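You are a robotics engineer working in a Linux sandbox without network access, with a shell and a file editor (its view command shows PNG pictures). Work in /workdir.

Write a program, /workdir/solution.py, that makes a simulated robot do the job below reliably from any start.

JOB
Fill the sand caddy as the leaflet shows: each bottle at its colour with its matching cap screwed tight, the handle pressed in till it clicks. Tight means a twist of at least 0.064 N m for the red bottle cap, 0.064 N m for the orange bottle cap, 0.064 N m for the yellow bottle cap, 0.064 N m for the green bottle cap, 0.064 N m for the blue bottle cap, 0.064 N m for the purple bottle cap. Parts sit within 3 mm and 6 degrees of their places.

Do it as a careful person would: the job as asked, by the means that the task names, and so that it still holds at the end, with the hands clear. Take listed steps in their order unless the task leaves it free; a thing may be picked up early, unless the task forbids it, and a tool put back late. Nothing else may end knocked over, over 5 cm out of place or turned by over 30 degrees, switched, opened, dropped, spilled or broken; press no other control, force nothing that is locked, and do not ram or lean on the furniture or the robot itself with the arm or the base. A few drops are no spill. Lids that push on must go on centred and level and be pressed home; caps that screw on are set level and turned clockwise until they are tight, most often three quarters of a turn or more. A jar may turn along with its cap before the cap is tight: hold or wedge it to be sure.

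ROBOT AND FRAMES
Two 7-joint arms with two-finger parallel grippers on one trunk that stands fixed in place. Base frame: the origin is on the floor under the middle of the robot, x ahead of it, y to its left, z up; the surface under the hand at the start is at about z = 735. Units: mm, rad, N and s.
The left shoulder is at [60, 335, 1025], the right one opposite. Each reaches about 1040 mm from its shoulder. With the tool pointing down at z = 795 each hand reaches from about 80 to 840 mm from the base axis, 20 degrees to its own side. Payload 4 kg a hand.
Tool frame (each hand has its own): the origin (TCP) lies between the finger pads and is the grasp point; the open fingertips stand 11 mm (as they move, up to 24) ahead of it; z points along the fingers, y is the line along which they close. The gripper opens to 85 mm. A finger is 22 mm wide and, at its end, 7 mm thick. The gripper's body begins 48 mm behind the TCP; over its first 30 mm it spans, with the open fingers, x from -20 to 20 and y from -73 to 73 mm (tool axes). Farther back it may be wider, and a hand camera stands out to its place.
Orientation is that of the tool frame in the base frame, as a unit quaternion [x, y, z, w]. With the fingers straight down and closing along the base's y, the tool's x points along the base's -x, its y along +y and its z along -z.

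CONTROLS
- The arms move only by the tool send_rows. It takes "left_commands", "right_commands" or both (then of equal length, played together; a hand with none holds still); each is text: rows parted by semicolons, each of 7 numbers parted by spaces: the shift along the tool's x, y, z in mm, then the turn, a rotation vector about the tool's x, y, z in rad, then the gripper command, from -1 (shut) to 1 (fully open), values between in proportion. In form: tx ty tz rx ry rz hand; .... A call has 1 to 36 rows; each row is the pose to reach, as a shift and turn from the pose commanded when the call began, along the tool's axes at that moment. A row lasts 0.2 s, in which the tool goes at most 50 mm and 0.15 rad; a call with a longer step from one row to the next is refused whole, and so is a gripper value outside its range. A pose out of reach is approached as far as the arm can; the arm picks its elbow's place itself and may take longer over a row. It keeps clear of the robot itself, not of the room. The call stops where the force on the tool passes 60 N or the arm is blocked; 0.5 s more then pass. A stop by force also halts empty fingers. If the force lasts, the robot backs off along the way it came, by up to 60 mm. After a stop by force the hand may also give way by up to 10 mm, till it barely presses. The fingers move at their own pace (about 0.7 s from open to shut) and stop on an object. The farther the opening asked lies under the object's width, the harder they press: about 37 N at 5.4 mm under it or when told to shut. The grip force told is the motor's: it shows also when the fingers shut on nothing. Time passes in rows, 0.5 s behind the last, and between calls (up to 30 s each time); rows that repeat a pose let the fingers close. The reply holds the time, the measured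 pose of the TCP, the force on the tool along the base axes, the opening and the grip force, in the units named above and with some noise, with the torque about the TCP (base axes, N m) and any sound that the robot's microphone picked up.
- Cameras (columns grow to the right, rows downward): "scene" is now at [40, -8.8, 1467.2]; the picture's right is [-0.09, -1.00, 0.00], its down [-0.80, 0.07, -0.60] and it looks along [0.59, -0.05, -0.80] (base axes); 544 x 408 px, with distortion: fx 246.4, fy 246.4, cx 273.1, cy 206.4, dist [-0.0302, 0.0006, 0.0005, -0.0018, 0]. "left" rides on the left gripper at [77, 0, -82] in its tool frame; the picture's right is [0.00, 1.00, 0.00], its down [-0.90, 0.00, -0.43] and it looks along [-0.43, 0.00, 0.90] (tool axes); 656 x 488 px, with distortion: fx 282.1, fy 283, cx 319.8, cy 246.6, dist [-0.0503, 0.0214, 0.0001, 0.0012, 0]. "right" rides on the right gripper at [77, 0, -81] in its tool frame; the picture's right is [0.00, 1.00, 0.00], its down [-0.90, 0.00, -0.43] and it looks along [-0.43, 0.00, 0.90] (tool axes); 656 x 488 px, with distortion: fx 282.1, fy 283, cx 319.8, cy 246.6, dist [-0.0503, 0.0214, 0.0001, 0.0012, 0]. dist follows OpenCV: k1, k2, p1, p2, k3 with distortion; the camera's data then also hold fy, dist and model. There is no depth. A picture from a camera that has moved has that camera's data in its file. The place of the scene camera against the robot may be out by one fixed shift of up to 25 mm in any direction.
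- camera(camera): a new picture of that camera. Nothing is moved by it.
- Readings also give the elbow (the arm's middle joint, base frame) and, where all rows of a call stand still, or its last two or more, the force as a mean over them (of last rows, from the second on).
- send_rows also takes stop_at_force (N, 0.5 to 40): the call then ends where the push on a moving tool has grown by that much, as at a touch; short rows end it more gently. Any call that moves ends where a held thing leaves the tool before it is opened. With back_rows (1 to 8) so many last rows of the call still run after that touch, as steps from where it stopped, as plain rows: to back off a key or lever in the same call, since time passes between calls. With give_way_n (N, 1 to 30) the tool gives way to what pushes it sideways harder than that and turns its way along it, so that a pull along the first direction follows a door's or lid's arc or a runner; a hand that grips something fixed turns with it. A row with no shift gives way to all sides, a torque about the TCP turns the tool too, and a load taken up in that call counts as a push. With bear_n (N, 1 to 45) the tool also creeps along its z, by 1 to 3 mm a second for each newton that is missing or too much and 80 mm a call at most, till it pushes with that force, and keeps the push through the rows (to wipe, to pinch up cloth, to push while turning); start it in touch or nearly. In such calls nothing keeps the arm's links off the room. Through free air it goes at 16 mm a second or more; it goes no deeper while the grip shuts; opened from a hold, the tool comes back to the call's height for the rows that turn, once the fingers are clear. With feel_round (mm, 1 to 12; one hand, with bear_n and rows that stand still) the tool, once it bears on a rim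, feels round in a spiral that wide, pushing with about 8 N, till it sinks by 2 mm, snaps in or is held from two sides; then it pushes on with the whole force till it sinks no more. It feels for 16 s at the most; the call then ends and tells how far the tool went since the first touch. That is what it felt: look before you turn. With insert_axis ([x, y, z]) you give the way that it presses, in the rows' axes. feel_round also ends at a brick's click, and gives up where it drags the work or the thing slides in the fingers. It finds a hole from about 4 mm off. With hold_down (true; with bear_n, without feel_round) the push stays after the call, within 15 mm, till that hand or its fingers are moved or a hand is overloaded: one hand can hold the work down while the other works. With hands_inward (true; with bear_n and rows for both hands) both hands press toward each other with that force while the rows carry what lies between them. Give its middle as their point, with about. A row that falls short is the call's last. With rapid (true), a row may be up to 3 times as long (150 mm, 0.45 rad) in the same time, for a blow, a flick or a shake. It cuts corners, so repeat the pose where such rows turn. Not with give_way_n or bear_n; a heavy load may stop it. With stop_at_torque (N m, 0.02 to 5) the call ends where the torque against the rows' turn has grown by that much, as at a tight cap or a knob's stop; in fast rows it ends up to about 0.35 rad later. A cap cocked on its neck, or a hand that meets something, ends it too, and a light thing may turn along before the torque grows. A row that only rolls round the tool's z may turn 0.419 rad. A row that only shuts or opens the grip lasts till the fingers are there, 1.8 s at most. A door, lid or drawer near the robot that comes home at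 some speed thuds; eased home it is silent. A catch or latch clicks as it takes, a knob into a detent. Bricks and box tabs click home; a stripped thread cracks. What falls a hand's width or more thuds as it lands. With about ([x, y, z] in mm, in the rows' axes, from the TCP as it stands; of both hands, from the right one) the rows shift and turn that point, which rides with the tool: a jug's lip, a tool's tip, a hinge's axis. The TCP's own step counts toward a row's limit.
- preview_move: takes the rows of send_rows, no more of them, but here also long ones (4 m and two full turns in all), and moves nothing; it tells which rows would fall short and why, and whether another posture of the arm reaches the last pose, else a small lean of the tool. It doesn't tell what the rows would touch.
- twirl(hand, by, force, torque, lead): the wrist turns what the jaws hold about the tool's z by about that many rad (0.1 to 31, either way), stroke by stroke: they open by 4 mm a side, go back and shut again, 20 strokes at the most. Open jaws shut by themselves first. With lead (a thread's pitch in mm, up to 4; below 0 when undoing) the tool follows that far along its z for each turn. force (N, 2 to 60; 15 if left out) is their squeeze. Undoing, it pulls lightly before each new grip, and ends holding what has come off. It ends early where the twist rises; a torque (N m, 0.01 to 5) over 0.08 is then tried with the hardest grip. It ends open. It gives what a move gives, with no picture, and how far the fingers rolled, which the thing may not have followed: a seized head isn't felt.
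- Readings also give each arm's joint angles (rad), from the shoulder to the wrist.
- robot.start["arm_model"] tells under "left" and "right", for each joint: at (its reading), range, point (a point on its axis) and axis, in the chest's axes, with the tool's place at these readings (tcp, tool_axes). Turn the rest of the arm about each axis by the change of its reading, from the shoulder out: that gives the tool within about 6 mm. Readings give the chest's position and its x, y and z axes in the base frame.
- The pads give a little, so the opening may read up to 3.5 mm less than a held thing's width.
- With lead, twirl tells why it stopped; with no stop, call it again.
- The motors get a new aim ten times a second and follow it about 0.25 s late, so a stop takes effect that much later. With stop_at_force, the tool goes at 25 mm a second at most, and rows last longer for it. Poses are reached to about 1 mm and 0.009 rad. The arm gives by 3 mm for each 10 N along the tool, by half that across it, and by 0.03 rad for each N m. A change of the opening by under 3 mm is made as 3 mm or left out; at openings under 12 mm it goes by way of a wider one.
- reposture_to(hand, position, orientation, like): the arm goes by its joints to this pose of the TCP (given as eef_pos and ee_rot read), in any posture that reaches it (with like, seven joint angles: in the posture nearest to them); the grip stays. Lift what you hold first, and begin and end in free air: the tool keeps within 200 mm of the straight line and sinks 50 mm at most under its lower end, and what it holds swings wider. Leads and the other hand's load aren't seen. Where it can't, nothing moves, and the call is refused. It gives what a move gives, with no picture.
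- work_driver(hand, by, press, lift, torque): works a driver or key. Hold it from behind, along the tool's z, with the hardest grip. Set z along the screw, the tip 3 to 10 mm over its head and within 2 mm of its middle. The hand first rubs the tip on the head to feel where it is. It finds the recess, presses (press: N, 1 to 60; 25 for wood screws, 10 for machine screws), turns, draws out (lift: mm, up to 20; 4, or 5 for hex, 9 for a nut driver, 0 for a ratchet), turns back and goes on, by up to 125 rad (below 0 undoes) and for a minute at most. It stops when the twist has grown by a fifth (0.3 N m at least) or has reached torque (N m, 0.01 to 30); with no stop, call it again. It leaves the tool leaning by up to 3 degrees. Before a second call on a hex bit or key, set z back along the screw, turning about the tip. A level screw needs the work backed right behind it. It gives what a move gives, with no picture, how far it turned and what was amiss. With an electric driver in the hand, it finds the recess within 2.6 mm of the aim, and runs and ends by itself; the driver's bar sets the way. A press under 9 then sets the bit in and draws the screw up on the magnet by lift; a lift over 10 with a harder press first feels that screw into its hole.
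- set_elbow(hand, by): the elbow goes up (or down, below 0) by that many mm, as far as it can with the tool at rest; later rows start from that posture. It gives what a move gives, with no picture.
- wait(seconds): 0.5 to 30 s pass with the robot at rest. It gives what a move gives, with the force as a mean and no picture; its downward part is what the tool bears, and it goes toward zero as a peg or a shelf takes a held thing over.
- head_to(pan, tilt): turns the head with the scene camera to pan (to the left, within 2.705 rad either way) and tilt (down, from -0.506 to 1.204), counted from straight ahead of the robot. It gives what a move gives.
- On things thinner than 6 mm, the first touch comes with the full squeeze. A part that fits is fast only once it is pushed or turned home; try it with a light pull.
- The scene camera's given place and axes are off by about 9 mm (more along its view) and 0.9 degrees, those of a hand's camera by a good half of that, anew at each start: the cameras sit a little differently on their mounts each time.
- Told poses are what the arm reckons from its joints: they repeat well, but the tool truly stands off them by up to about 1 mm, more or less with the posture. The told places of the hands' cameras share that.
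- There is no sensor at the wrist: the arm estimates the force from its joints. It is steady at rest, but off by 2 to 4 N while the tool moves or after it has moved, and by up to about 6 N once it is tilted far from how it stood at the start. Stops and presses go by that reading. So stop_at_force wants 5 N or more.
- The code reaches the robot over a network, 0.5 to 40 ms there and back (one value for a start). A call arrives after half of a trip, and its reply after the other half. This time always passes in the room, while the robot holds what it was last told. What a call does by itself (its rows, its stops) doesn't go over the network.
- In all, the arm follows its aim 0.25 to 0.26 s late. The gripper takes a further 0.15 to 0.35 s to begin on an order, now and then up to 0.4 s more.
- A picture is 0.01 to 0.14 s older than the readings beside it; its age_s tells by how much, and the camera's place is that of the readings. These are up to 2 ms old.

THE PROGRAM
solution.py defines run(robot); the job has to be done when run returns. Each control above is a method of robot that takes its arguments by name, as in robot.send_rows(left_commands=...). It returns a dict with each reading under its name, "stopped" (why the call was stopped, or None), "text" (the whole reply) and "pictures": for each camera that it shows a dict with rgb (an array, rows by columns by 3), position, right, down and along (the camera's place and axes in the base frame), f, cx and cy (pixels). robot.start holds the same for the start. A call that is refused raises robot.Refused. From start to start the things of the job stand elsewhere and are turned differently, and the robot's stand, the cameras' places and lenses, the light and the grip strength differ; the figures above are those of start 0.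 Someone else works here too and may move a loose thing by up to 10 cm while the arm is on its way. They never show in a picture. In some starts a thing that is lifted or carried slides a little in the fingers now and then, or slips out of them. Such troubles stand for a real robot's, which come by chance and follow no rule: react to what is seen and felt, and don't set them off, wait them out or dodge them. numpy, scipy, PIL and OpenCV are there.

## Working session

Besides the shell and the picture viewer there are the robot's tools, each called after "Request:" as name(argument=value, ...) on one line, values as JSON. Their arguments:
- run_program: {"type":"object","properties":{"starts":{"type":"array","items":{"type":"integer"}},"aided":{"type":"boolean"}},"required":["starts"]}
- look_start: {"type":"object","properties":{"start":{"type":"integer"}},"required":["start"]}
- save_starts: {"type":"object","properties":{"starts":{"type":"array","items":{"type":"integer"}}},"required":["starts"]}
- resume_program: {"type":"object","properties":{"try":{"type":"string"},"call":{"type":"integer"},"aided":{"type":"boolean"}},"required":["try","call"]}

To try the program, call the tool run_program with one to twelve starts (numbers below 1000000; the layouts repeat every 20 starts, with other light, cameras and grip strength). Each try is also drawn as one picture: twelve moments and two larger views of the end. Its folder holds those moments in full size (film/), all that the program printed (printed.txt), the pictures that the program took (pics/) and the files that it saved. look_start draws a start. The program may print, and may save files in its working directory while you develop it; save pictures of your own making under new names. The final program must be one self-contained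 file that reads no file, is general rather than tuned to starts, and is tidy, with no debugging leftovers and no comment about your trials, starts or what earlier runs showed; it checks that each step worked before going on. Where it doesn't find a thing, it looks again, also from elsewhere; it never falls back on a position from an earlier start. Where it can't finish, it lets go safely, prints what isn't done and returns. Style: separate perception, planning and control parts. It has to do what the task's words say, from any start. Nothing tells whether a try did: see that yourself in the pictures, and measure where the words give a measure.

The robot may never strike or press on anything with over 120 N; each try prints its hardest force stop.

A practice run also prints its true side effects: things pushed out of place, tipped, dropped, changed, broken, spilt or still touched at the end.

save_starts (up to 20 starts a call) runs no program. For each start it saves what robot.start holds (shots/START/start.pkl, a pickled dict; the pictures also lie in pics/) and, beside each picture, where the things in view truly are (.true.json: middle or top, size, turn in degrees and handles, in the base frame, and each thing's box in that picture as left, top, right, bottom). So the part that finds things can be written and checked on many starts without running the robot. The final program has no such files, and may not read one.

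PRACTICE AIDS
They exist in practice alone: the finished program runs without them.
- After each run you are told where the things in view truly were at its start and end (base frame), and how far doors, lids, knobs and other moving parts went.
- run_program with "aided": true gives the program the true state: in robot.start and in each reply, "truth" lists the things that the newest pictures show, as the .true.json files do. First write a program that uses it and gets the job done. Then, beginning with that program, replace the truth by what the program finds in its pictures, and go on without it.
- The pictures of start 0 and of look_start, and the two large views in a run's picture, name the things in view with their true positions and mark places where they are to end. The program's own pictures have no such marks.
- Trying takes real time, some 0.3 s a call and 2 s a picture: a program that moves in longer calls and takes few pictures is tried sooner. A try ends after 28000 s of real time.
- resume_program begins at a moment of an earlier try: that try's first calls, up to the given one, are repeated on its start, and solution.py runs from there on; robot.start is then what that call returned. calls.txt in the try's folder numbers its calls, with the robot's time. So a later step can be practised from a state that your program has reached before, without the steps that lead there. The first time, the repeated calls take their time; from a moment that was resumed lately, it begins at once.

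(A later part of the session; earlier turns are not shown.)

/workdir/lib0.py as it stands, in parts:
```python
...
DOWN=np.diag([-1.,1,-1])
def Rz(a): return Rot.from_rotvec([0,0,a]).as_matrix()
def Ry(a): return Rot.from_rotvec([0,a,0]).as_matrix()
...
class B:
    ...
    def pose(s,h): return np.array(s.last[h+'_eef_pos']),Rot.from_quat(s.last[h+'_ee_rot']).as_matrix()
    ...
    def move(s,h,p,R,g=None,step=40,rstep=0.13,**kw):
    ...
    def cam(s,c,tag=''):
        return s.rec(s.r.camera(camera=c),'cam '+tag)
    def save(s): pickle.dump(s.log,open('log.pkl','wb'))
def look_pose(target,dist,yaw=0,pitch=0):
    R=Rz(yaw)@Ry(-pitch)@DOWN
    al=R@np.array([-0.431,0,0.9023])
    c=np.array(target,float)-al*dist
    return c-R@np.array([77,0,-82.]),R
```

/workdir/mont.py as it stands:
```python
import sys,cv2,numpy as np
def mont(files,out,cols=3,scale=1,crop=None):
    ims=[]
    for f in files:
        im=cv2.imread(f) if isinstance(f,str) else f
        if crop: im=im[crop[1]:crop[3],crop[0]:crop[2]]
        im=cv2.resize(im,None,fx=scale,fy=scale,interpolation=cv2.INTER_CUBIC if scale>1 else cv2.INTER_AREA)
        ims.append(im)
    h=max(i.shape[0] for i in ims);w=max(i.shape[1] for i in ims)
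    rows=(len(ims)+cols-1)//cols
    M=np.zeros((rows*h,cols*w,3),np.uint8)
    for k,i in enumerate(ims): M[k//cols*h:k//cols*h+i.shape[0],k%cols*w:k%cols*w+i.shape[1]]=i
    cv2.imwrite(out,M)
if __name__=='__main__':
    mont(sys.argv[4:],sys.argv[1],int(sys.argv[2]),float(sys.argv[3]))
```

Request:
run_program(starts=[0], aided=true)

```text
start 0: the program ran to its end; ended at 10 s after 13 calls; force stops 0; side effects: none; picture: runs/003_start0/film.png
truly, at the start (base frame, mm): sand caddy middle [532.0, -5.0, 749.0], turned -3.0 degrees; red sand bottle middle [650.0, 264.0, 782.0], turned 33.0 degrees; orange sand bottle middle [517.0, 173.0, 782.0], turned -90.0 degrees; yellow sand bottle middle [572.0, 273.0, 782.0], turned -28.0 degrees; green sand bottle middle [696.0, 188.0, 782.0], turned -5.0 degrees; blue sand bottle middle [504.0, 284.0, 782.0], turned 14.0 degrees; purple sand bottle middle [595.0, 173.0, 782.0], turned -90.0 degrees; white sand funnel middle [641.0, -202.0, 776.0], turned 167.0 degrees; pink sand spoon middle [670.0, -250.0, 797.0], turned -90.0 degrees; teal sand brush middle [670.0, -290.0, 799.0], turned -90.0 degrees; red bottle cap middle [516.0, -247.0, 753.0], turned -86.0 degrees; orange bottle cap middle [581.0, -336.0, 753.0], turned -90.0 degrees; yellow bottle cap middle [536.0, -183.0, 753.0], turned -48.0 degrees; green bottle cap middle [483.0, -192.0, 753.0], turned 83.0 degrees; blue bottle cap middle [515.0, -336.0, 753.0], turned -90.0 degrees; purple bottle cap middle [581.0, -289.0, 753.0], turned 119.0 degrees
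truly, at the end (base frame, mm): sand caddy middle [532.0, -5.0, 749.0], turned -3.0 degrees; red sand bottle middle [650.0, 264.0, 782.0], turned 33.0 degrees; orange sand bottle middle [517.0, 173.0, 782.0], turned -90.0 degrees; yellow sand bottle middle [572.0, 273.0, 782.0], turned -28.0 degrees; green sand bottle middle [696.0, 188.0, 782.0], turned -5.0 degrees; blue sand bottle middle [504.0, 284.0, 782.0], turned 14.0 degrees; purple sand bottle middle [595.0, 173.0, 782.0], turned -90.0 degrees; white sand funnel middle [641.0, -202.0, 776.0], turned 167.0 degrees; pink sand spoon middle [670.0, -250.0, 797.0], turned -90.0 degrees; teal sand brush middle [670.0, -290.0, 799.0], turned -90.0 degrees; red bottle cap middle [516.0, -247.0, 753.0], turned -86.0 degrees; orange bottle cap middle [581.0, -336.0, 753.0], turned -90.0 degrees; yellow bottle cap middle [536.0, -183.0, 753.0], turned -48.0 degrees; green bottle cap middle [483.0, -192.0, 753.0], turned 83.0 degrees; blue bottle cap middle [515.0, -336.0, 753.0], turned -90.0 degrees; purple bottle cap middle [581.0, -289.0, 753.0], turned 119.0 degrees
['Refused', '_answer', '_n', 'start']
move right [ 450 -330 1050] err [-0.2 -0.6 -0.2] [ 0.    -0.006  0.   ] F [0.7, 1.2, 0.8] w 85.3 None []
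time_s: 1.2
left_eef_pos: [524.2, 144.9, 1017.5]
left_ee_rot: [-0.001, 1.0, 0.0, 0.0]
left_ft_force: [0.8, 0.3, 1.6]
left_ft_torque: [-0.07, 0.19, 0.22]
left_width: 85.3
left_finger_force: 0.0
left_joint angles: [0.093, 0.527, -0.487, 1.307, 0.243, 1.365, 2.569]
left_elbow: [269.1, 317.1, 1390.1]
right_eef_pos: [449.8, -330.6, 1049.8]
right_ee_rot: [0.0, 1.0, 0.0, 0.003]
right_ft_force: [0.7, 1.2, 0.8]
right_ft_torque: [0.07, 0.12, -0.04]
right_width: 85.3
right_finger_force: 0.2
right_joint angles: [0.773, 0.276, 1.016, 1.646, -0.241, 1.349, -2.862]
right_elbow: [151.9, -252.0, 1428.0]
right joints allow a turn about the tool's z of: [1.047, -6.109]
chest position: [-0.1, -0.1, 1024.9]
chest axes: [[1.0, 0.0, 0.0], [0.0, 1.0, 0.0], [0.0, 0.0, 1.0]]
head pan, tilt: [-0.091, 0.93]
dict_keys(['stopped', 'text', 'time_s', 'left_eef_pos', 'left_ee_rot', 'left_ft_force', 'left_ft_torque', 'left_width', 'left_finger_force', 'left_joint angles', 'left_elbow', 'right_eef_pos', 'right_ee_rot', 'right_ft_force', 'right_ft_torque', 'right_width', 'right_finger_force', 'right_joint angles', 'right_elbow', "right joints allow a turn about the tool's z of", 'chest position', 'chest axes', 'head pan, tilt', 'truth', 'pictures'])
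move left [ 728.2  100.  1026.8] err [-0.1  0.1  0.8] [-0.001  0.005  0.002] F [1.3, 2.0, 1.3] w 85.3 None []
move left [728.2 100.  926.8] err [ 0.2 -0.7 -0.2] [ 0.    -0.004 -0.006] F [0.6, 0.4, 3.7] w 85.3 None []
move left [ 728.2    0.  1026.8] err [ 0.4  1.3 -0.9] [ 0.002 -0.002  0.007] F [1.8, -0.6, 3.0] w 85.3 None []
move left [728.2   0.  926.8] err [-0.1 -1.1  0.4] [ 0.001  0.001 -0.004] F [-0.2, -0.1, 3.1] w 85.3 None []
move left [ 728.2 -100.  1026.8] err [0.8 1.1 0. ] [ 0.003  0.005 -0.001] F [0.9, 0.5, 2.4] w 85.3 None []
move left [ 728.2 -100.   926.8] err [ 0.9 -0.5 -0.4] [-0.004 -0.004  0.   ] F [1.1, -0.3, 2.8] w 85.3 None []
taken
dict_keys(['stopped', 'text', 'taken', 'truth', 'pictures'])
```

```bash
cd /workdir; ls -R runs/003_start0; cat runs/003_start0/calls.txt | cut -c1-300; python3 mont.py v/a.png 3 1 runs/003_start0/pics/*left.png
```

```text
runs/003_start0:
calls.txt
film
film.png
log.pkl
pics
printed.txt
solution.py

runs/003_start0/film:
00_0s.png
01_0s.png
02_0s.png
03_6s.png
04_6s.png
05_6s.png
06_6s.png
07_6s.png
08_6s.png
09_10s.png
10_10s.png
11_10s.png

runs/003_start0/pics:
000_left.json
000_left.png
000_right.json
000_right.png
000_scene.json
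000_scene.png
003_left.json
003_left.png
005_left.json
005_left.png
008_left.json
008_left.png
010_left.json
010_left.png
012_left.json
012_left.png
014_left.json
014_left.png
1 1.2 s send_rows
2 2.9 s send_rows
3 2.9 s camera
4 4.2 s send_rows
5 4.2 s camera
6 5.6 s send_rows
7 5.6 s camera
8 6.9 s send_rows
9 6.9 s camera
10 8.2 s send_rows
11 8.3 s camera
12 9.6 s send_rows
13 9.7 s camera
```

View /workdir/v/a.png

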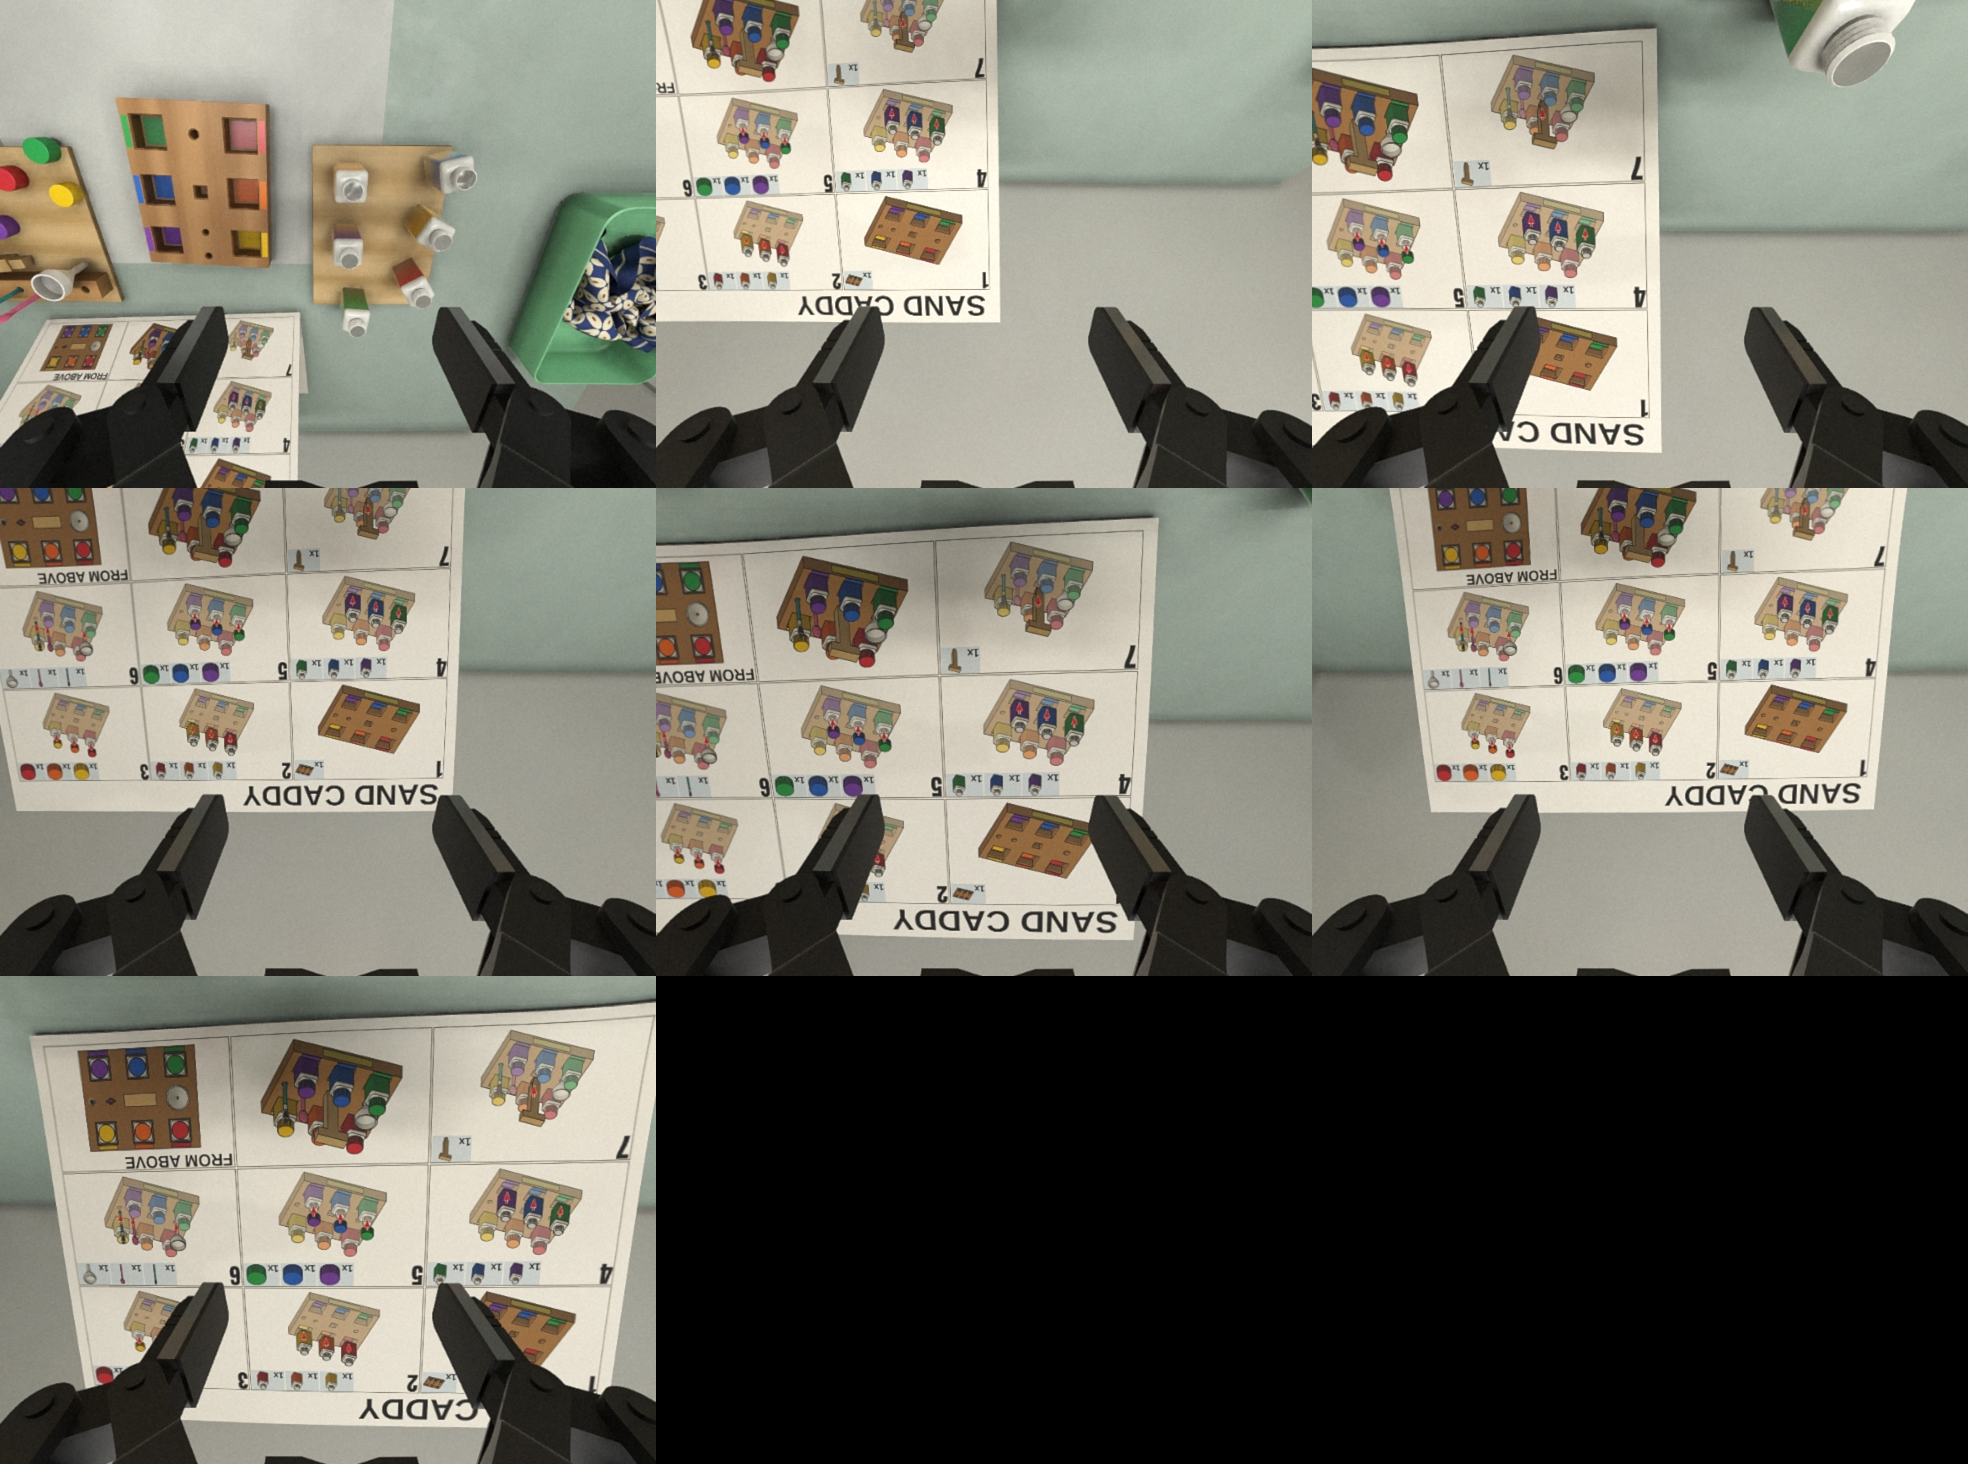

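```bash
cd /workdir; cat > e1.py <<'E'
def run(robot):
    b=B(robot)
    r=b.move('right',[400,-450,1050],DOWN)
    for t in ([800,-140,800],[800,-40,800],[830,-150,870]):
        p,R=look_pose(t,150,0,0.6)
        b.move('left',p,R)
        r=b.cam('left')
    b.move('left',[600,0,950],DOWN)
    for t,d,yw,pt in (([532,-5,763],200,0,-0.44),([532,-5,763],180,0,0),([532,-5,763],180,1.2,0),([600,173,790],150,0,0.3)):
        p,R=look_pose(t,d,yw,pt)
        b.move('left',p,R)
        r=b.cam('left')
    b.move('left',[500,250,1050],DOWN)
    for t,d,yw,pt in (([640,-300,760],200,0,-0.44),([640,-300,780],170,0,0.2),([650,-220,790],160,0,0.4),([516,-247,753],140,0,0.)):
        p,R=look_pose(t,d,yw,pt)
        b.move('right',p,R)
        r=b.cam('right')
    b.save()
E
cat lib0.py e1.py > solution.py
```

```text
(no output)
```

Request:
run_program(starts=[0], aided=true)

```text
start 0: the program ran to its end; ended at 29 s after 25 calls; force stops 0; side effects: none; picture: runs/004_start0/film.png
truly, at the start (base frame, mm): sand caddy middle [532.0, -5.0, 749.0], turned -3.0 degrees; red sand bottle middle [650.0, 264.0, 782.0], turned 33.0 degrees; orange sand bottle middle [517.0, 173.0, 782.0], turned -90.0 degrees; yellow sand bottle middle [572.0, 273.0, 782.0], turned -28.0 degrees; green sand bottle middle [696.0, 188.0, 782.0], turned -5.0 degrees; blue sand bottle middle [504.0, 284.0, 782.0], turned 14.0 degrees; purple sand bottle middle [595.0, 173.0, 782.0], turned -90.0 degrees; white sand funnel middle [641.0, -202.0, 776.0], turned 167.0 degrees; pink sand spoon middle [670.0, -250.0, 797.0], turned -90.0 degrees; teal sand brush middle [670.0, -290.0, 799.0], turned -90.0 degrees; red bottle cap middle [516.0, -247.0, 753.0], turned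 -86.0 degrees; orange bottle cap middle [581.0, -336.0, 753.0], turned -90.0 degrees; yellow bottle cap middle [536.0, -183.0, 753.0], turned -48.0 degrees; green bottle cap middle [483.0, -192.0, 753.0], turned 83.0 degrees; blue bottle cap middle [515.0, -336.0, 753.0], turned -90.0 degrees; purple bottle cap middle [581.0, -289.0, 753.0], turned 119.0 degrees
truly, at the end (base frame, mm): sand caddy middle [532.0, -5.0, 749.0], turned -3.0 degrees; red sand bottle middle [650.0, 264.0, 782.0], turned 33.0 degrees; orange sand bottle middle [517.0, 173.0, 782.0], turned -90.0 degrees; yellow sand bottle middle [572.0, 273.0, 782.0], turned -28.0 degrees; green sand bottle middle [696.0, 188.0, 782.0], turned -5.0 degrees; blue sand bottle middle [504.0, 284.0, 782.0], turned 14.0 degrees; purple sand bottle middle [595.0, 173.0, 782.0], turned -90.0 degrees; white sand funnel middle [641.0, -202.0, 776.0], turned 167.0 degrees; pink sand spoon middle [670.0, -250.0, 797.0], turned -90.0 degrees; red bottle cap middle [516.0, -247.0, 753.0], turned -86.0 degrees; orange bottle cap middle [581.0, -336.0, 753.0], turned -90.0 degrees; yellow bottle cap middle [536.0, -183.0, 753.0], turned -48.0 degrees; green bottle cap middle [483.0, -192.0, 753.0], turned 83.0 degrees; blue bottle cap middle [515.0, -336.0, 753.0], turned -90.0 degrees; purple bottle cap middle [581.0, -289.0, 753.0], turned 119.0 degrees; carrying handle middle [638.0, -339.0, 754.0], turned 5.0 degrees
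move right [ 400 -450 1050] err [-0.7  0.1 -0.6] [ 0.002 -0.002  0.   ] F [0.1, 0.4, 0.8] w 85.3 None []
move left [ 780.1 -140.   851. ] err [ 0.  -0.2 -0.2] [ 0.001 -0.001  0.004] F [0.4, 0.4, 2.5] w 85.3 None []
move left [780.1 -40.  851. ] err [-0.1  0.8  0.3] [ 0.002 -0.001 -0.006] F [0.8, 0.8, 2.9] w 85.3 None []
move left [ 810.1 -150.   921. ] err [ -8.4  28.7 -17.4] [-0.004 -0.006  0.001] F [0.7, 1.1, 2.4] w 85.3 None []
move left [600   0 950] err [ 0.5  0.9 -0.8] [-0.002 -0.002  0.002] F [1.1, -0.2, 2.1] w 85.3 None []
move left [565.6  -5.  856. ] err [-0.5 -0.9  1.1] [-0.001 -0.002 -0.004] F [-1.0, -0.3, 0.3] w 85.3 None []
move left [531.4  -5.  843.4] err [ 0.2  0.3 -0.3] [ 0.002  0.    -0.002] F [0.9, 1.4, 0.8] w 85.3 None []
move left [531.8  -5.5 843.4] err [ 0.4  0.3 -0.4] [-0.005  0.007 -0.002] F [0.2, 1.2, 1.4] w 85.3 None []
move left [596.  173.  844.6] err [-1.1  0.3  1.1] [ 0.006 -0.003  0.001] F [0.4, 1.4, 1.1] w 85.3 None []
move left [ 500  250 1050] err [ 1.2  1.3 -0.6] [-0.006  0.    -0.002] F [-0.1, 1.1, 0.6] w 85.3 None []
move right [ 673.6 -300.   853. ] err [-18.6  -9.9  11.8] [-0.003 -0.031 -0.003] F [-1.0, 0.2, 0.8] w 85.3 None []
move right [ 629.5 -300.   850.7] err [0.  0.  0.8] [0.005 0.002 0.007] F [0.7, 0.0, 1.3] w 85.3 None []
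move right [ 633.1 -220.   850.6] err [ 0.4 -0.2 -0.4] [-0.007 -0.003 -0.004] F [0.8, 1.3, 0.2] w 85.3 None []
move right [ 532.7 -247.   797.3] err [-0.1  0.5 -0.1] [ 0.008  0.    -0.004] F [0.3, 1.0, 0.7] w 85.3 None []
```

```bash
cd /workdir; ls runs/004_start0/pics/*.png; python3 -c "
from mont import *
import glob
f=sorted(glob.glob('runs/004_start0/pics/*.png'))[3:]
ims=[cv2.rotate(cv2.imread(x),cv2.ROTATE_180) for x in f]
mont(ims[:3],'v/a.png',3,1)
mont(ims[3:],'v/b.png',3,1)
"
```

```text
runs/004_start0/pics/000_left.png
runs/004_start0/pics/000_right.png
runs/004_start0/pics/000_scene.png
runs/004_start0/pics/003_left.png
runs/004_start0/pics/006_left.png
runs/004_start0/pics/008_left.png
runs/004_start0/pics/012_left.png
runs/004_start0/pics/014_left.png
runs/004_start0/pics/017_left.png
runs/004_start0/pics/019_left.png
runs/004_start0/pics/023_right.png
runs/004_start0/pics/025_right.png
runs/004_start0/pics/027_right.png
runs/004_start0/pics/029_right.png
```

View /workdir/v/a.png

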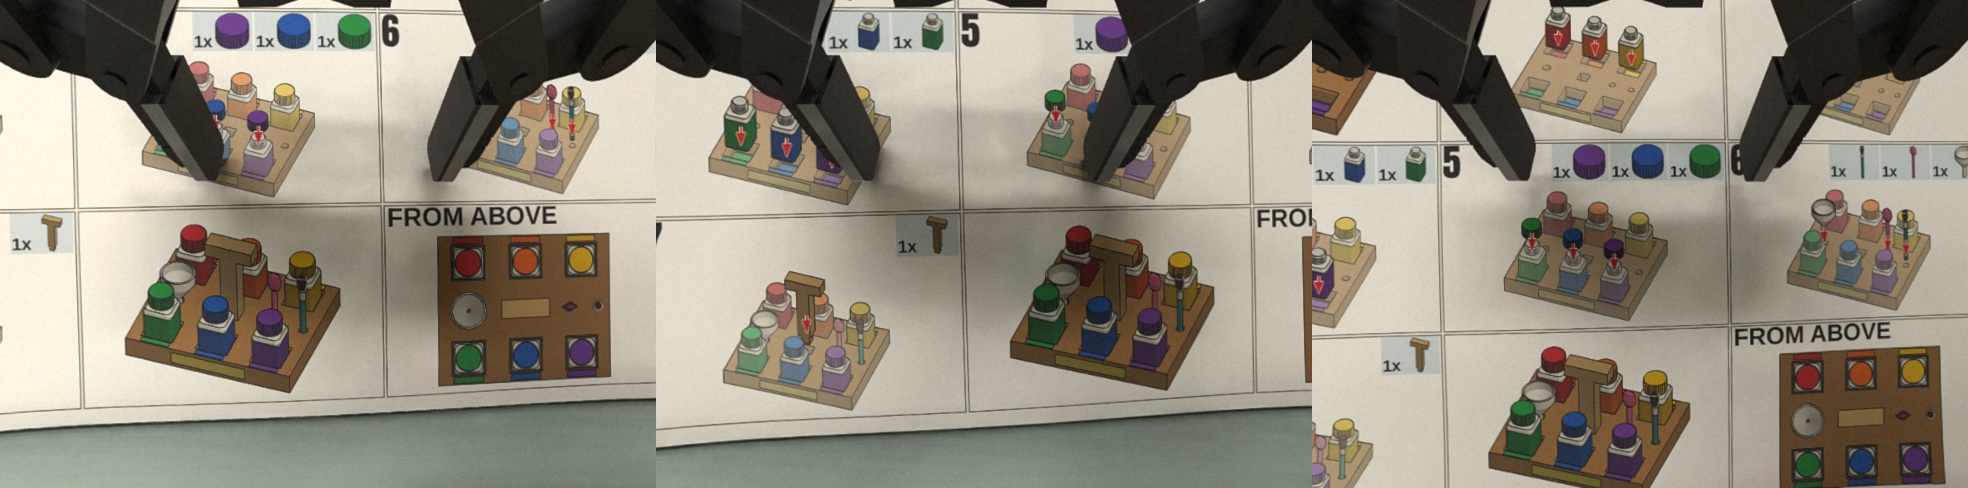

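View /workdir/v/b.png

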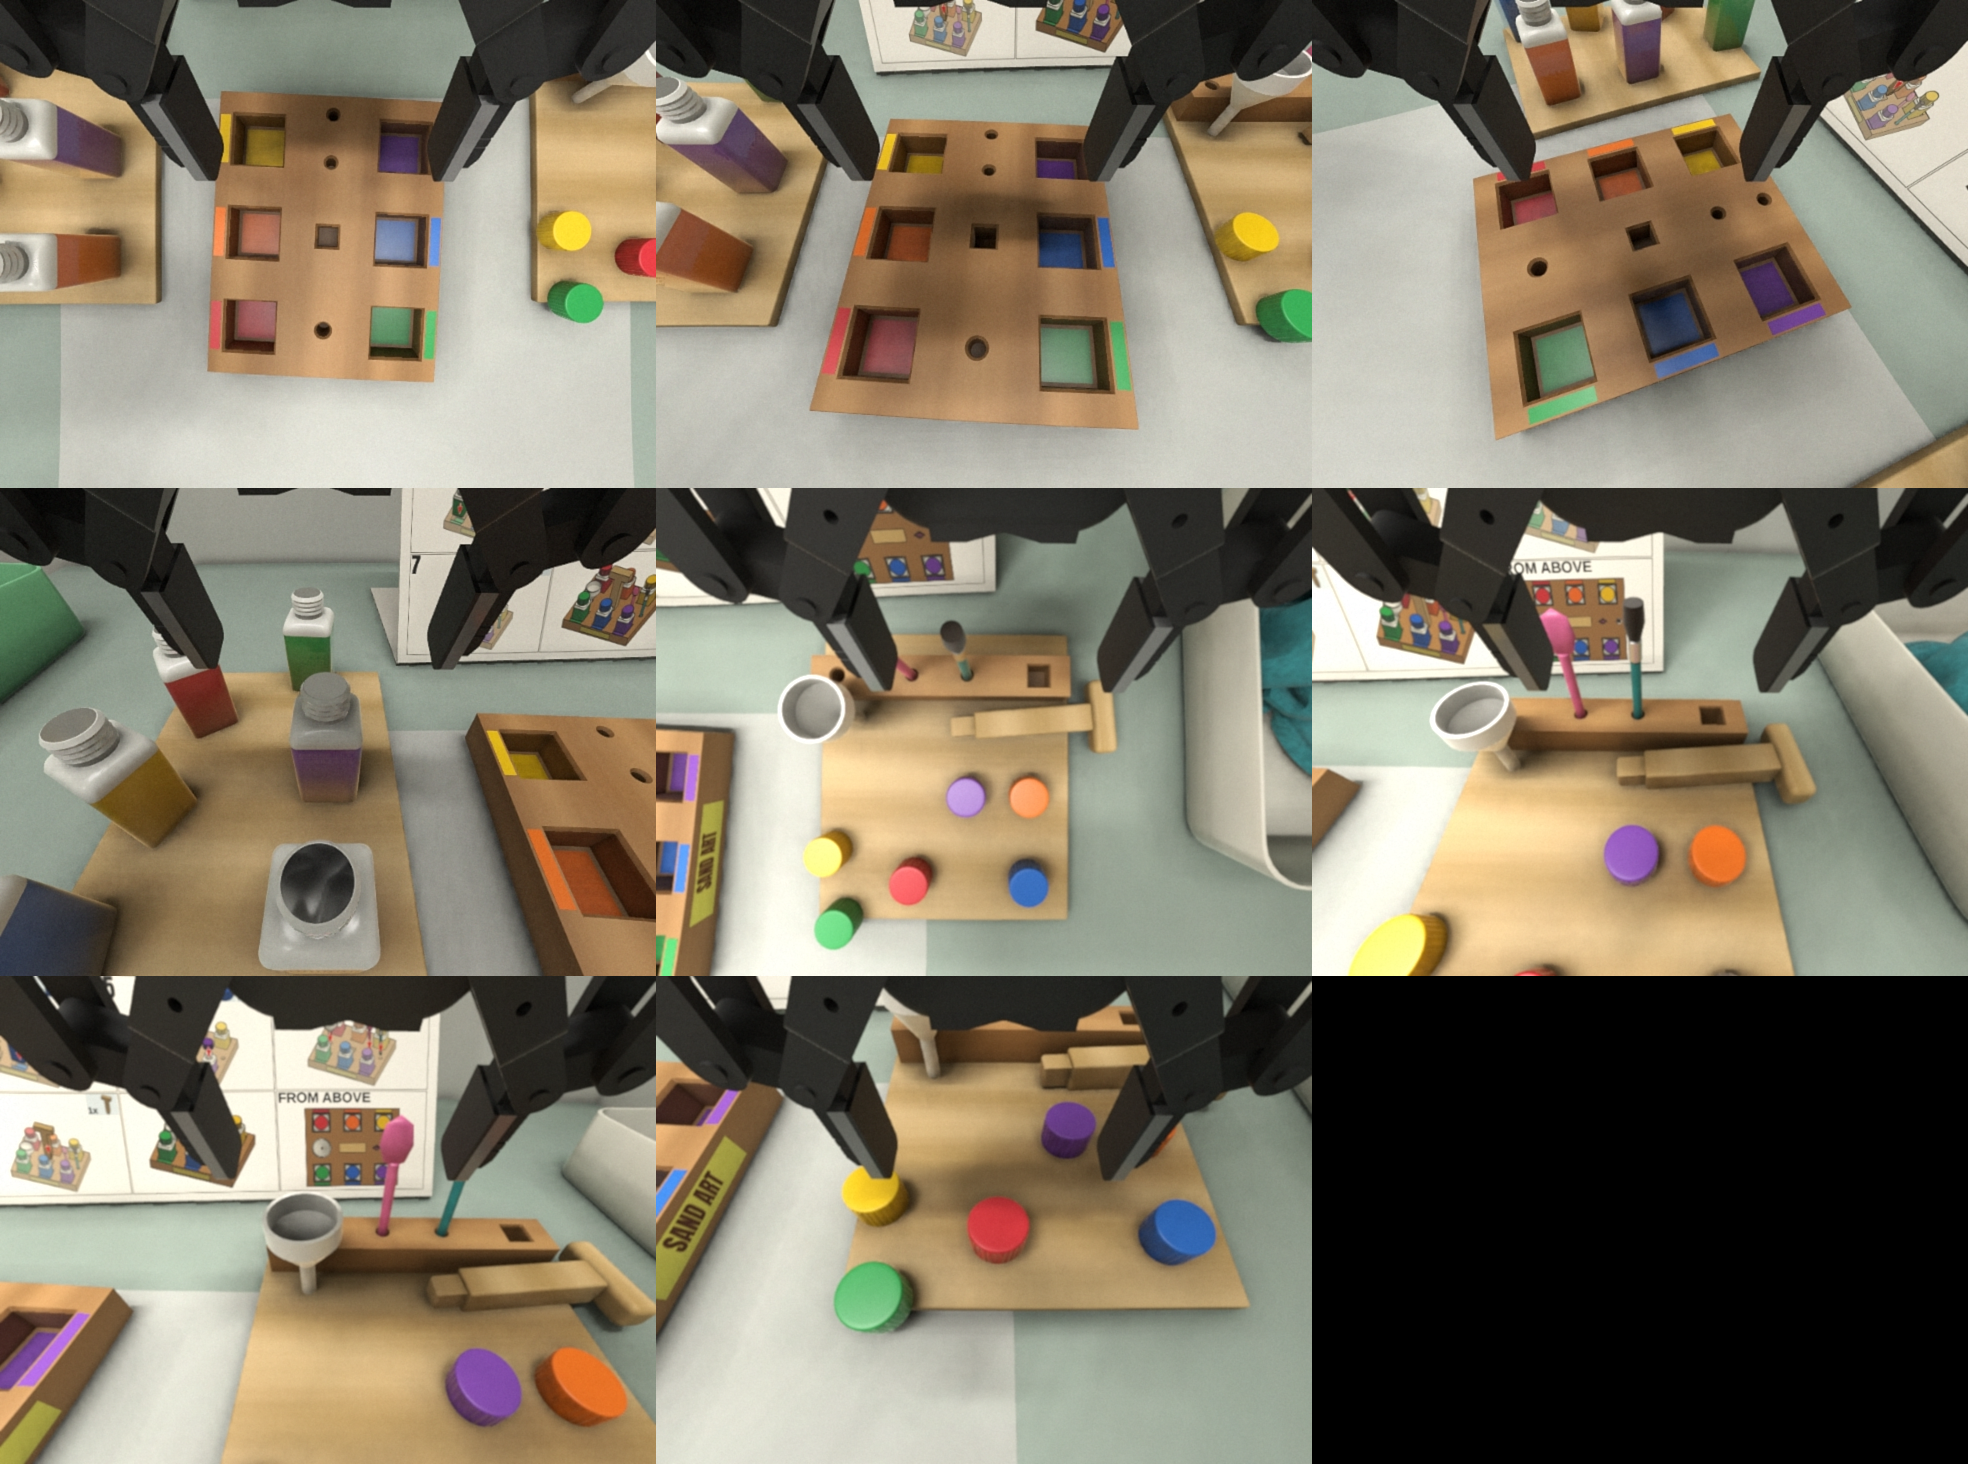

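```bash
cd /workdir; df -h /workdir | tail -1; python3 - <<'E'
import json
for i in range(20):
    th={}
    for c in ['scene','left','right']:
        for t in json.load(open(f'/workdir/shots/{i}/pics/000_{c}.true.json'))['things']: th[t['name']]=t
    print(i,[(t['centre'],t['yaw'],t['tilt']) for n,t in th.items() if 'spoon' in n or 'brush' in n or 'handle' in n], len(th))
E
cat > e1.py <<'E'
import os
def rollmove(b,h,p,yaw0,yaw1,pitch0=0,pitch1=0):
    n=int(np.ceil(abs(yaw1-yaw0)/1.5)) or 1
    p0,_=b.pose(h)
    for k in range(1,n+1):
        f=k/n
        b.move(h,p0+(np.array(p)-p0)*f,Rz(yaw0+(yaw1-yaw0)*f)@Ry(-(pitch0+(pitch1-pitch0)*f))@DOWN)
def run(robot):
    b=B(robot)
    print(os.getcwd(),os.cpu_count(),os.path.exists('/workdir/lib0.py'))
    T={t['name']:t for t in robot.start['truth']}
    c=np.array(T['sand caddy']['centre']); sp=np.array(T['pink sand spoon']['centre'])
    park={'left':[330,430,1050],'right':[330,-430,1050]}
    b.move('right',park['right'],DOWN)
    b.move('left',park['left'],DOWN)
    b.cam('scene')
    for h,sg in (('left',1),('right',-1)):
        b.move(h,[520,sg*100,1080],DOWN); b.cam(h,'high')
        y=0
        for yaw in (0,1.25,2.5,3.75):
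            rollmove(b,h,[c[0]-10,c[1],900],y,yaw); y=yaw
            b.cam(h,'cal')
        o=np.array([sp[0]-90,sp[1]+250+(220 if h=='left' else -270),0])
        for dx,dy,z,yaw in ((-40,60,930,3.75),(-40,-60,930,2.5),(0,0,930,1.57),(40,-80,940,0),(40,80,940,0),(-60,0,930,0)):
            rollmove(b,h,o+[dx,dy,z],y,yaw); y=yaw
            b.cam(h,'survey')
        b.move(h,park[h],DOWN)
    for t,r in b.log:
        for p in r['pictures'].values(): p['rgb']=cv2.imencode('.png',p['rgb'])[1]
    b.save()
E
cat lib0.py e1.py > solution.py; sed -i "s/^        print('move'.*/        if np.linalg.norm(q-p)>3 or r['stopped']: print('move',h,np.round(p),np.round(q-p,1),r['stopped'],r[h+'_joint angles'])/" solution.py
```

```text
/dev/vda        252G  1.5G   80G   2% /
0 [([670.0, -250.0, 797.0], -90.0, 0), ([670.0, -290.0, 799.0], -90.0, 0)] 16
1 [([770.0, -300.0, 797.0], -90.0, 0), ([770.0, -340.0, 799.0], -90.0, 0)] 16
2 [([670.0, -250.0, 797.0], -90.0, 0), ([670.0, -290.0, 799.0], -90.0, 0)] 16
3 [([770.0, -350.0, 797.0], -90.0, 0), ([770.0, -390.0, 799.0], -90.0, 0)] 16
4 [([670.0, -251.0, 797.0], -90.0, 0), ([670.0, -291.0, 799.0], -90.0, 0)] 16
5 [([720.0, -200.0, 797.0], -90.0, 0), ([720.0, -240.0, 799.0], -90.0, 0)] 16
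6 [([720.0, -200.0, 797.0], -90.0, 0), ([720.0, -240.0, 799.0], -90.0, 0)] 16
7 [([670.0, -150.0, 797.0], -90.0, 0), ([670.0, -190.0, 799.0], -90.0, 0)] 16
8 [([670.0, -250.0, 797.0], -90.0, 0), ([670.0, -290.0, 799.0], -90.0, 0)] 16
9 [([670.0, -200.0, 797.0], -90.0, 0), ([670.0, -240.0, 799.0], -90.0, 0)] 16
10 [([670.0, -250.0, 797.0], -90.0, 0), ([670.0, -290.0, 799.0], -90.0, 0)] 16
11 [([770.0, -350.0, 797.0], -90.0, 0), ([770.0, -390.0, 799.0], -90.0, 0)] 16
12 [([670.0, -250.0, 797.0], -90.0, 0), ([670.0, -290.0, 799.0], -90.0, 0)] 16
13 [([670.0, -250.0, 797.0], -90.0, 0), ([670.0, -290.0, 799.0], -90.0, 0)] 16
14 [([670.0, -350.0, 797.0], -90.0, 0), ([670.0, -390.0, 799.0], -90.0, 0)] 16
15 [([670.0, -300.0, 797.0], -90.0, 0), ([670.0, -340.0, 799.0], -90.0, 0)] 16
16 [([670.0, -250.0, 797.0], -90.0, 0), ([670.0, -290.0, 799.0], -90.0, 0)] 16
17 [([720.0, -200.0, 797.0], -90.0, 0), ([720.0, -240.0, 799.0], -90.0, 0)] 16
18 [([770.0, -300.0, 797.0], -90.0, 0), ([770.0, -340.0, 799.0], -90.0, 0)] 16
19 [([670.0, -250.0, 797.0], -90.0, 0), ([670.0, -290.0, 799.0], -90.0, 0)] 16
```

Request:
run_program(starts=[0,2], aided=true)

```text
start 0: the program ran to its end; ended at 64 s after 51 calls; force stops 0; side effects: none; picture: runs/005_start0/film.png
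truly, at the start (base frame, mm): sand caddy middle [532.0, -5.0, 749.0], turned -3.0 degrees; red sand bottle middle [650.0, 264.0, 782.0], turned 33.0 degrees; orange sand bottle middle [517.0, 173.0, 782.0], turned -90.0 degrees; yellow sand bottle middle [572.0, 273.0, 782.0], turned -28.0 degrees; green sand bottle middle [696.0, 188.0, 782.0], turned -5.0 degrees; blue sand bottle middle [504.0, 284.0, 782.0], turned 14.0 degrees; purple sand bottle middle [595.0, 173.0, 782.0], turned -90.0 degrees; white sand funnel middle [641.0, -202.0, 776.0], turned 167.0 degrees; pink sand spoon middle [670.0, -250.0, 797.0], turned -90.0 degrees; teal sand brush middle [670.0, -290.0, 799.0], turned -90.0 degrees; red bottle cap middle [516.0, -247.0, 753.0], turned -86.0 degrees; orange bottle cap middle [581.0, -336.0, 753.0], turned -90.0 degrees; yellow bottle cap middle [536.0, -183.0, 753.0], turned -48.0 degrees; green bottle cap middle [483.0, -192.0, 753.0], turned 83.0 degrees; blue bottle cap middle [515.0, -336.0, 753.0], turned -90.0 degrees; purple bottle cap middle [581.0, -289.0, 753.0], turned 119.0 degrees
truly, at the end (base frame, mm): sand caddy middle [532.0, -5.0, 749.0], turned -3.0 degrees; red sand bottle middle [650.0, 264.0, 782.0], turned 33.0 degrees; orange sand bottle middle [517.0, 173.0, 782.0], turned -90.0 degrees; yellow sand bottle middle [572.0, 273.0, 782.0], turned -28.0 degrees; green sand bottle middle [696.0, 188.0, 782.0], turned -5.0 degrees; blue sand bottle middle [504.0, 284.0, 782.0], turned 14.0 degrees; purple sand bottle middle [595.0, 173.0, 782.0], turned -90.0 degrees; white sand funnel middle [641.0, -202.0, 776.0], turned 167.0 degrees; pink sand spoon middle [670.0, -250.0, 797.0], turned -90.0 degrees; teal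 sand brush middle [670.0, -290.0, 799.0], turned -90.0 degrees; red bottle cap middle [516.0, -247.0, 753.0], turned -86.0 degrees; orange bottle cap middle [581.0, -336.0, 753.0], turned -90.0 degrees; yellow bottle cap middle [536.0, -183.0, 753.0], turned -48.0 degrees; green bottle cap middle [483.0, -192.0, 753.0], turned 83.0 degrees; blue bottle cap middle [515.0, -336.0, 753.0], turned -90.0 degrees; purple bottle cap middle [581.0, -289.0, 753.0], turned 119.0 degrees
/workdir/runs/005_start0 2 True

start 2: the program ran to its end; ended at 56 s after 51 calls; force stops 0; side effects: none; picture: runs/005_start2/film.png
truly, at the start (base frame, mm): sand caddy middle [595.0, -28.0, 749.0], turned -81.0 degrees; red sand bottle middle [661.0, 226.0, 782.0], turned 1.0 degrees; orange sand bottle middle [502.0, 134.0, 782.0], turned 94.0 degrees; yellow sand bottle middle [595.0, 257.0, 782.0], turned -90.0 degrees; green sand bottle middle [711.0, 77.0, 752.0], turned 129.0 degrees; blue sand bottle middle [511.0, 292.0, 782.0], turned 81.0 degrees; purple sand bottle middle [566.0, 162.0, 782.0], turned 154.0 degrees; white sand funnel middle [695.0, -190.0, 776.0], turned -70.0 degrees; pink sand spoon middle [670.0, -250.0, 797.0], turned -90.0 degrees; teal sand brush middle [670.0, -290.0, 799.0], turned -90.0 degrees; red bottle cap middle [515.0, -270.0, 753.0], turned -90.0 degrees; orange bottle cap middle [567.0, -320.0, 753.0], turned 65.0 degrees; yellow bottle cap middle [619.0, -201.0, 753.0], turned -19.0 degrees; green bottle cap middle [525.0, -179.0, 753.0], turned 169.0 degrees; blue bottle cap middle [515.0, -336.0, 753.0], turned -90.0 degrees; purple bottle cap middle [609.0, -261.0, 753.0], turned 54.0 degrees
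truly, at the end (base frame, mm): sand caddy middle [595.0, -28.0, 749.0], turned -81.0 degrees; red sand bottle middle [661.0, 226.0, 782.0], turned 1.0 degrees; orange sand bottle middle [502.0, 134.0, 782.0], turned 94.0 degrees; yellow sand bottle middle [595.0, 257.0, 782.0], turned -90.0 degrees; green sand bottle middle [711.0, 77.0, 752.0], turned 129.0 degrees; blue sand bottle middle [511.0, 292.0, 782.0], turned 81.0 degrees; purple sand bottle middle [566.0, 162.0, 782.0], turned 154.0 degrees; white sand funnel middle [695.0, -190.0, 776.0], turned -70.0 degrees; pink sand spoon middle [670.0, -250.0, 797.0], turned -90.0 degrees; teal sand brush middle [670.0, -290.0, 799.0], turned -90.0 degrees; red bottle cap middle [515.0, -270.0, 753.0], turned -90.0 degrees; orange bottle cap middle [567.0, -320.0, 753.0], turned 65.0 degrees; yellow bottle cap middle [619.0, -201.0, 753.0], turned -19.0 degrees; green bottle cap middle [525.0, -179.0, 753.0], turned 169.0 degrees; blue bottle cap middle [515.0, -336.0, 753.0], turned -90.0 degrees; purple bottle cap middle [609.0, -261.0, 753.0], turned 54.0 degrees
/workdir/runs/005_start2 2 True
move right [ 540. -210.  930.] [ 45.9 180.6 -30. ] None [0.117, 1.45, -1.962, 1.059, 1.66, 1.967, 3.061]
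move right [ 540. -330.  930.] [ 45.3 299.  -29.8] None [0.112, 1.45, -1.962, 1.066, 1.658, 1.967, 3.06]
move right [ 580. -270.  930.] [  5.2 235.1 -29.8] None [0.101, 1.45, -1.962, 1.077, 1.653, 1.969, 3.058]
move right [ 330 -430 1050] [ 51.4  46.9 -32.1] stopped in row 7 (right hand): the arm was blocked; the commanded pose is now the measured one [-1.126, 0.899, -1.948, 1.857, 0.836, 1.667, 2.255]
```

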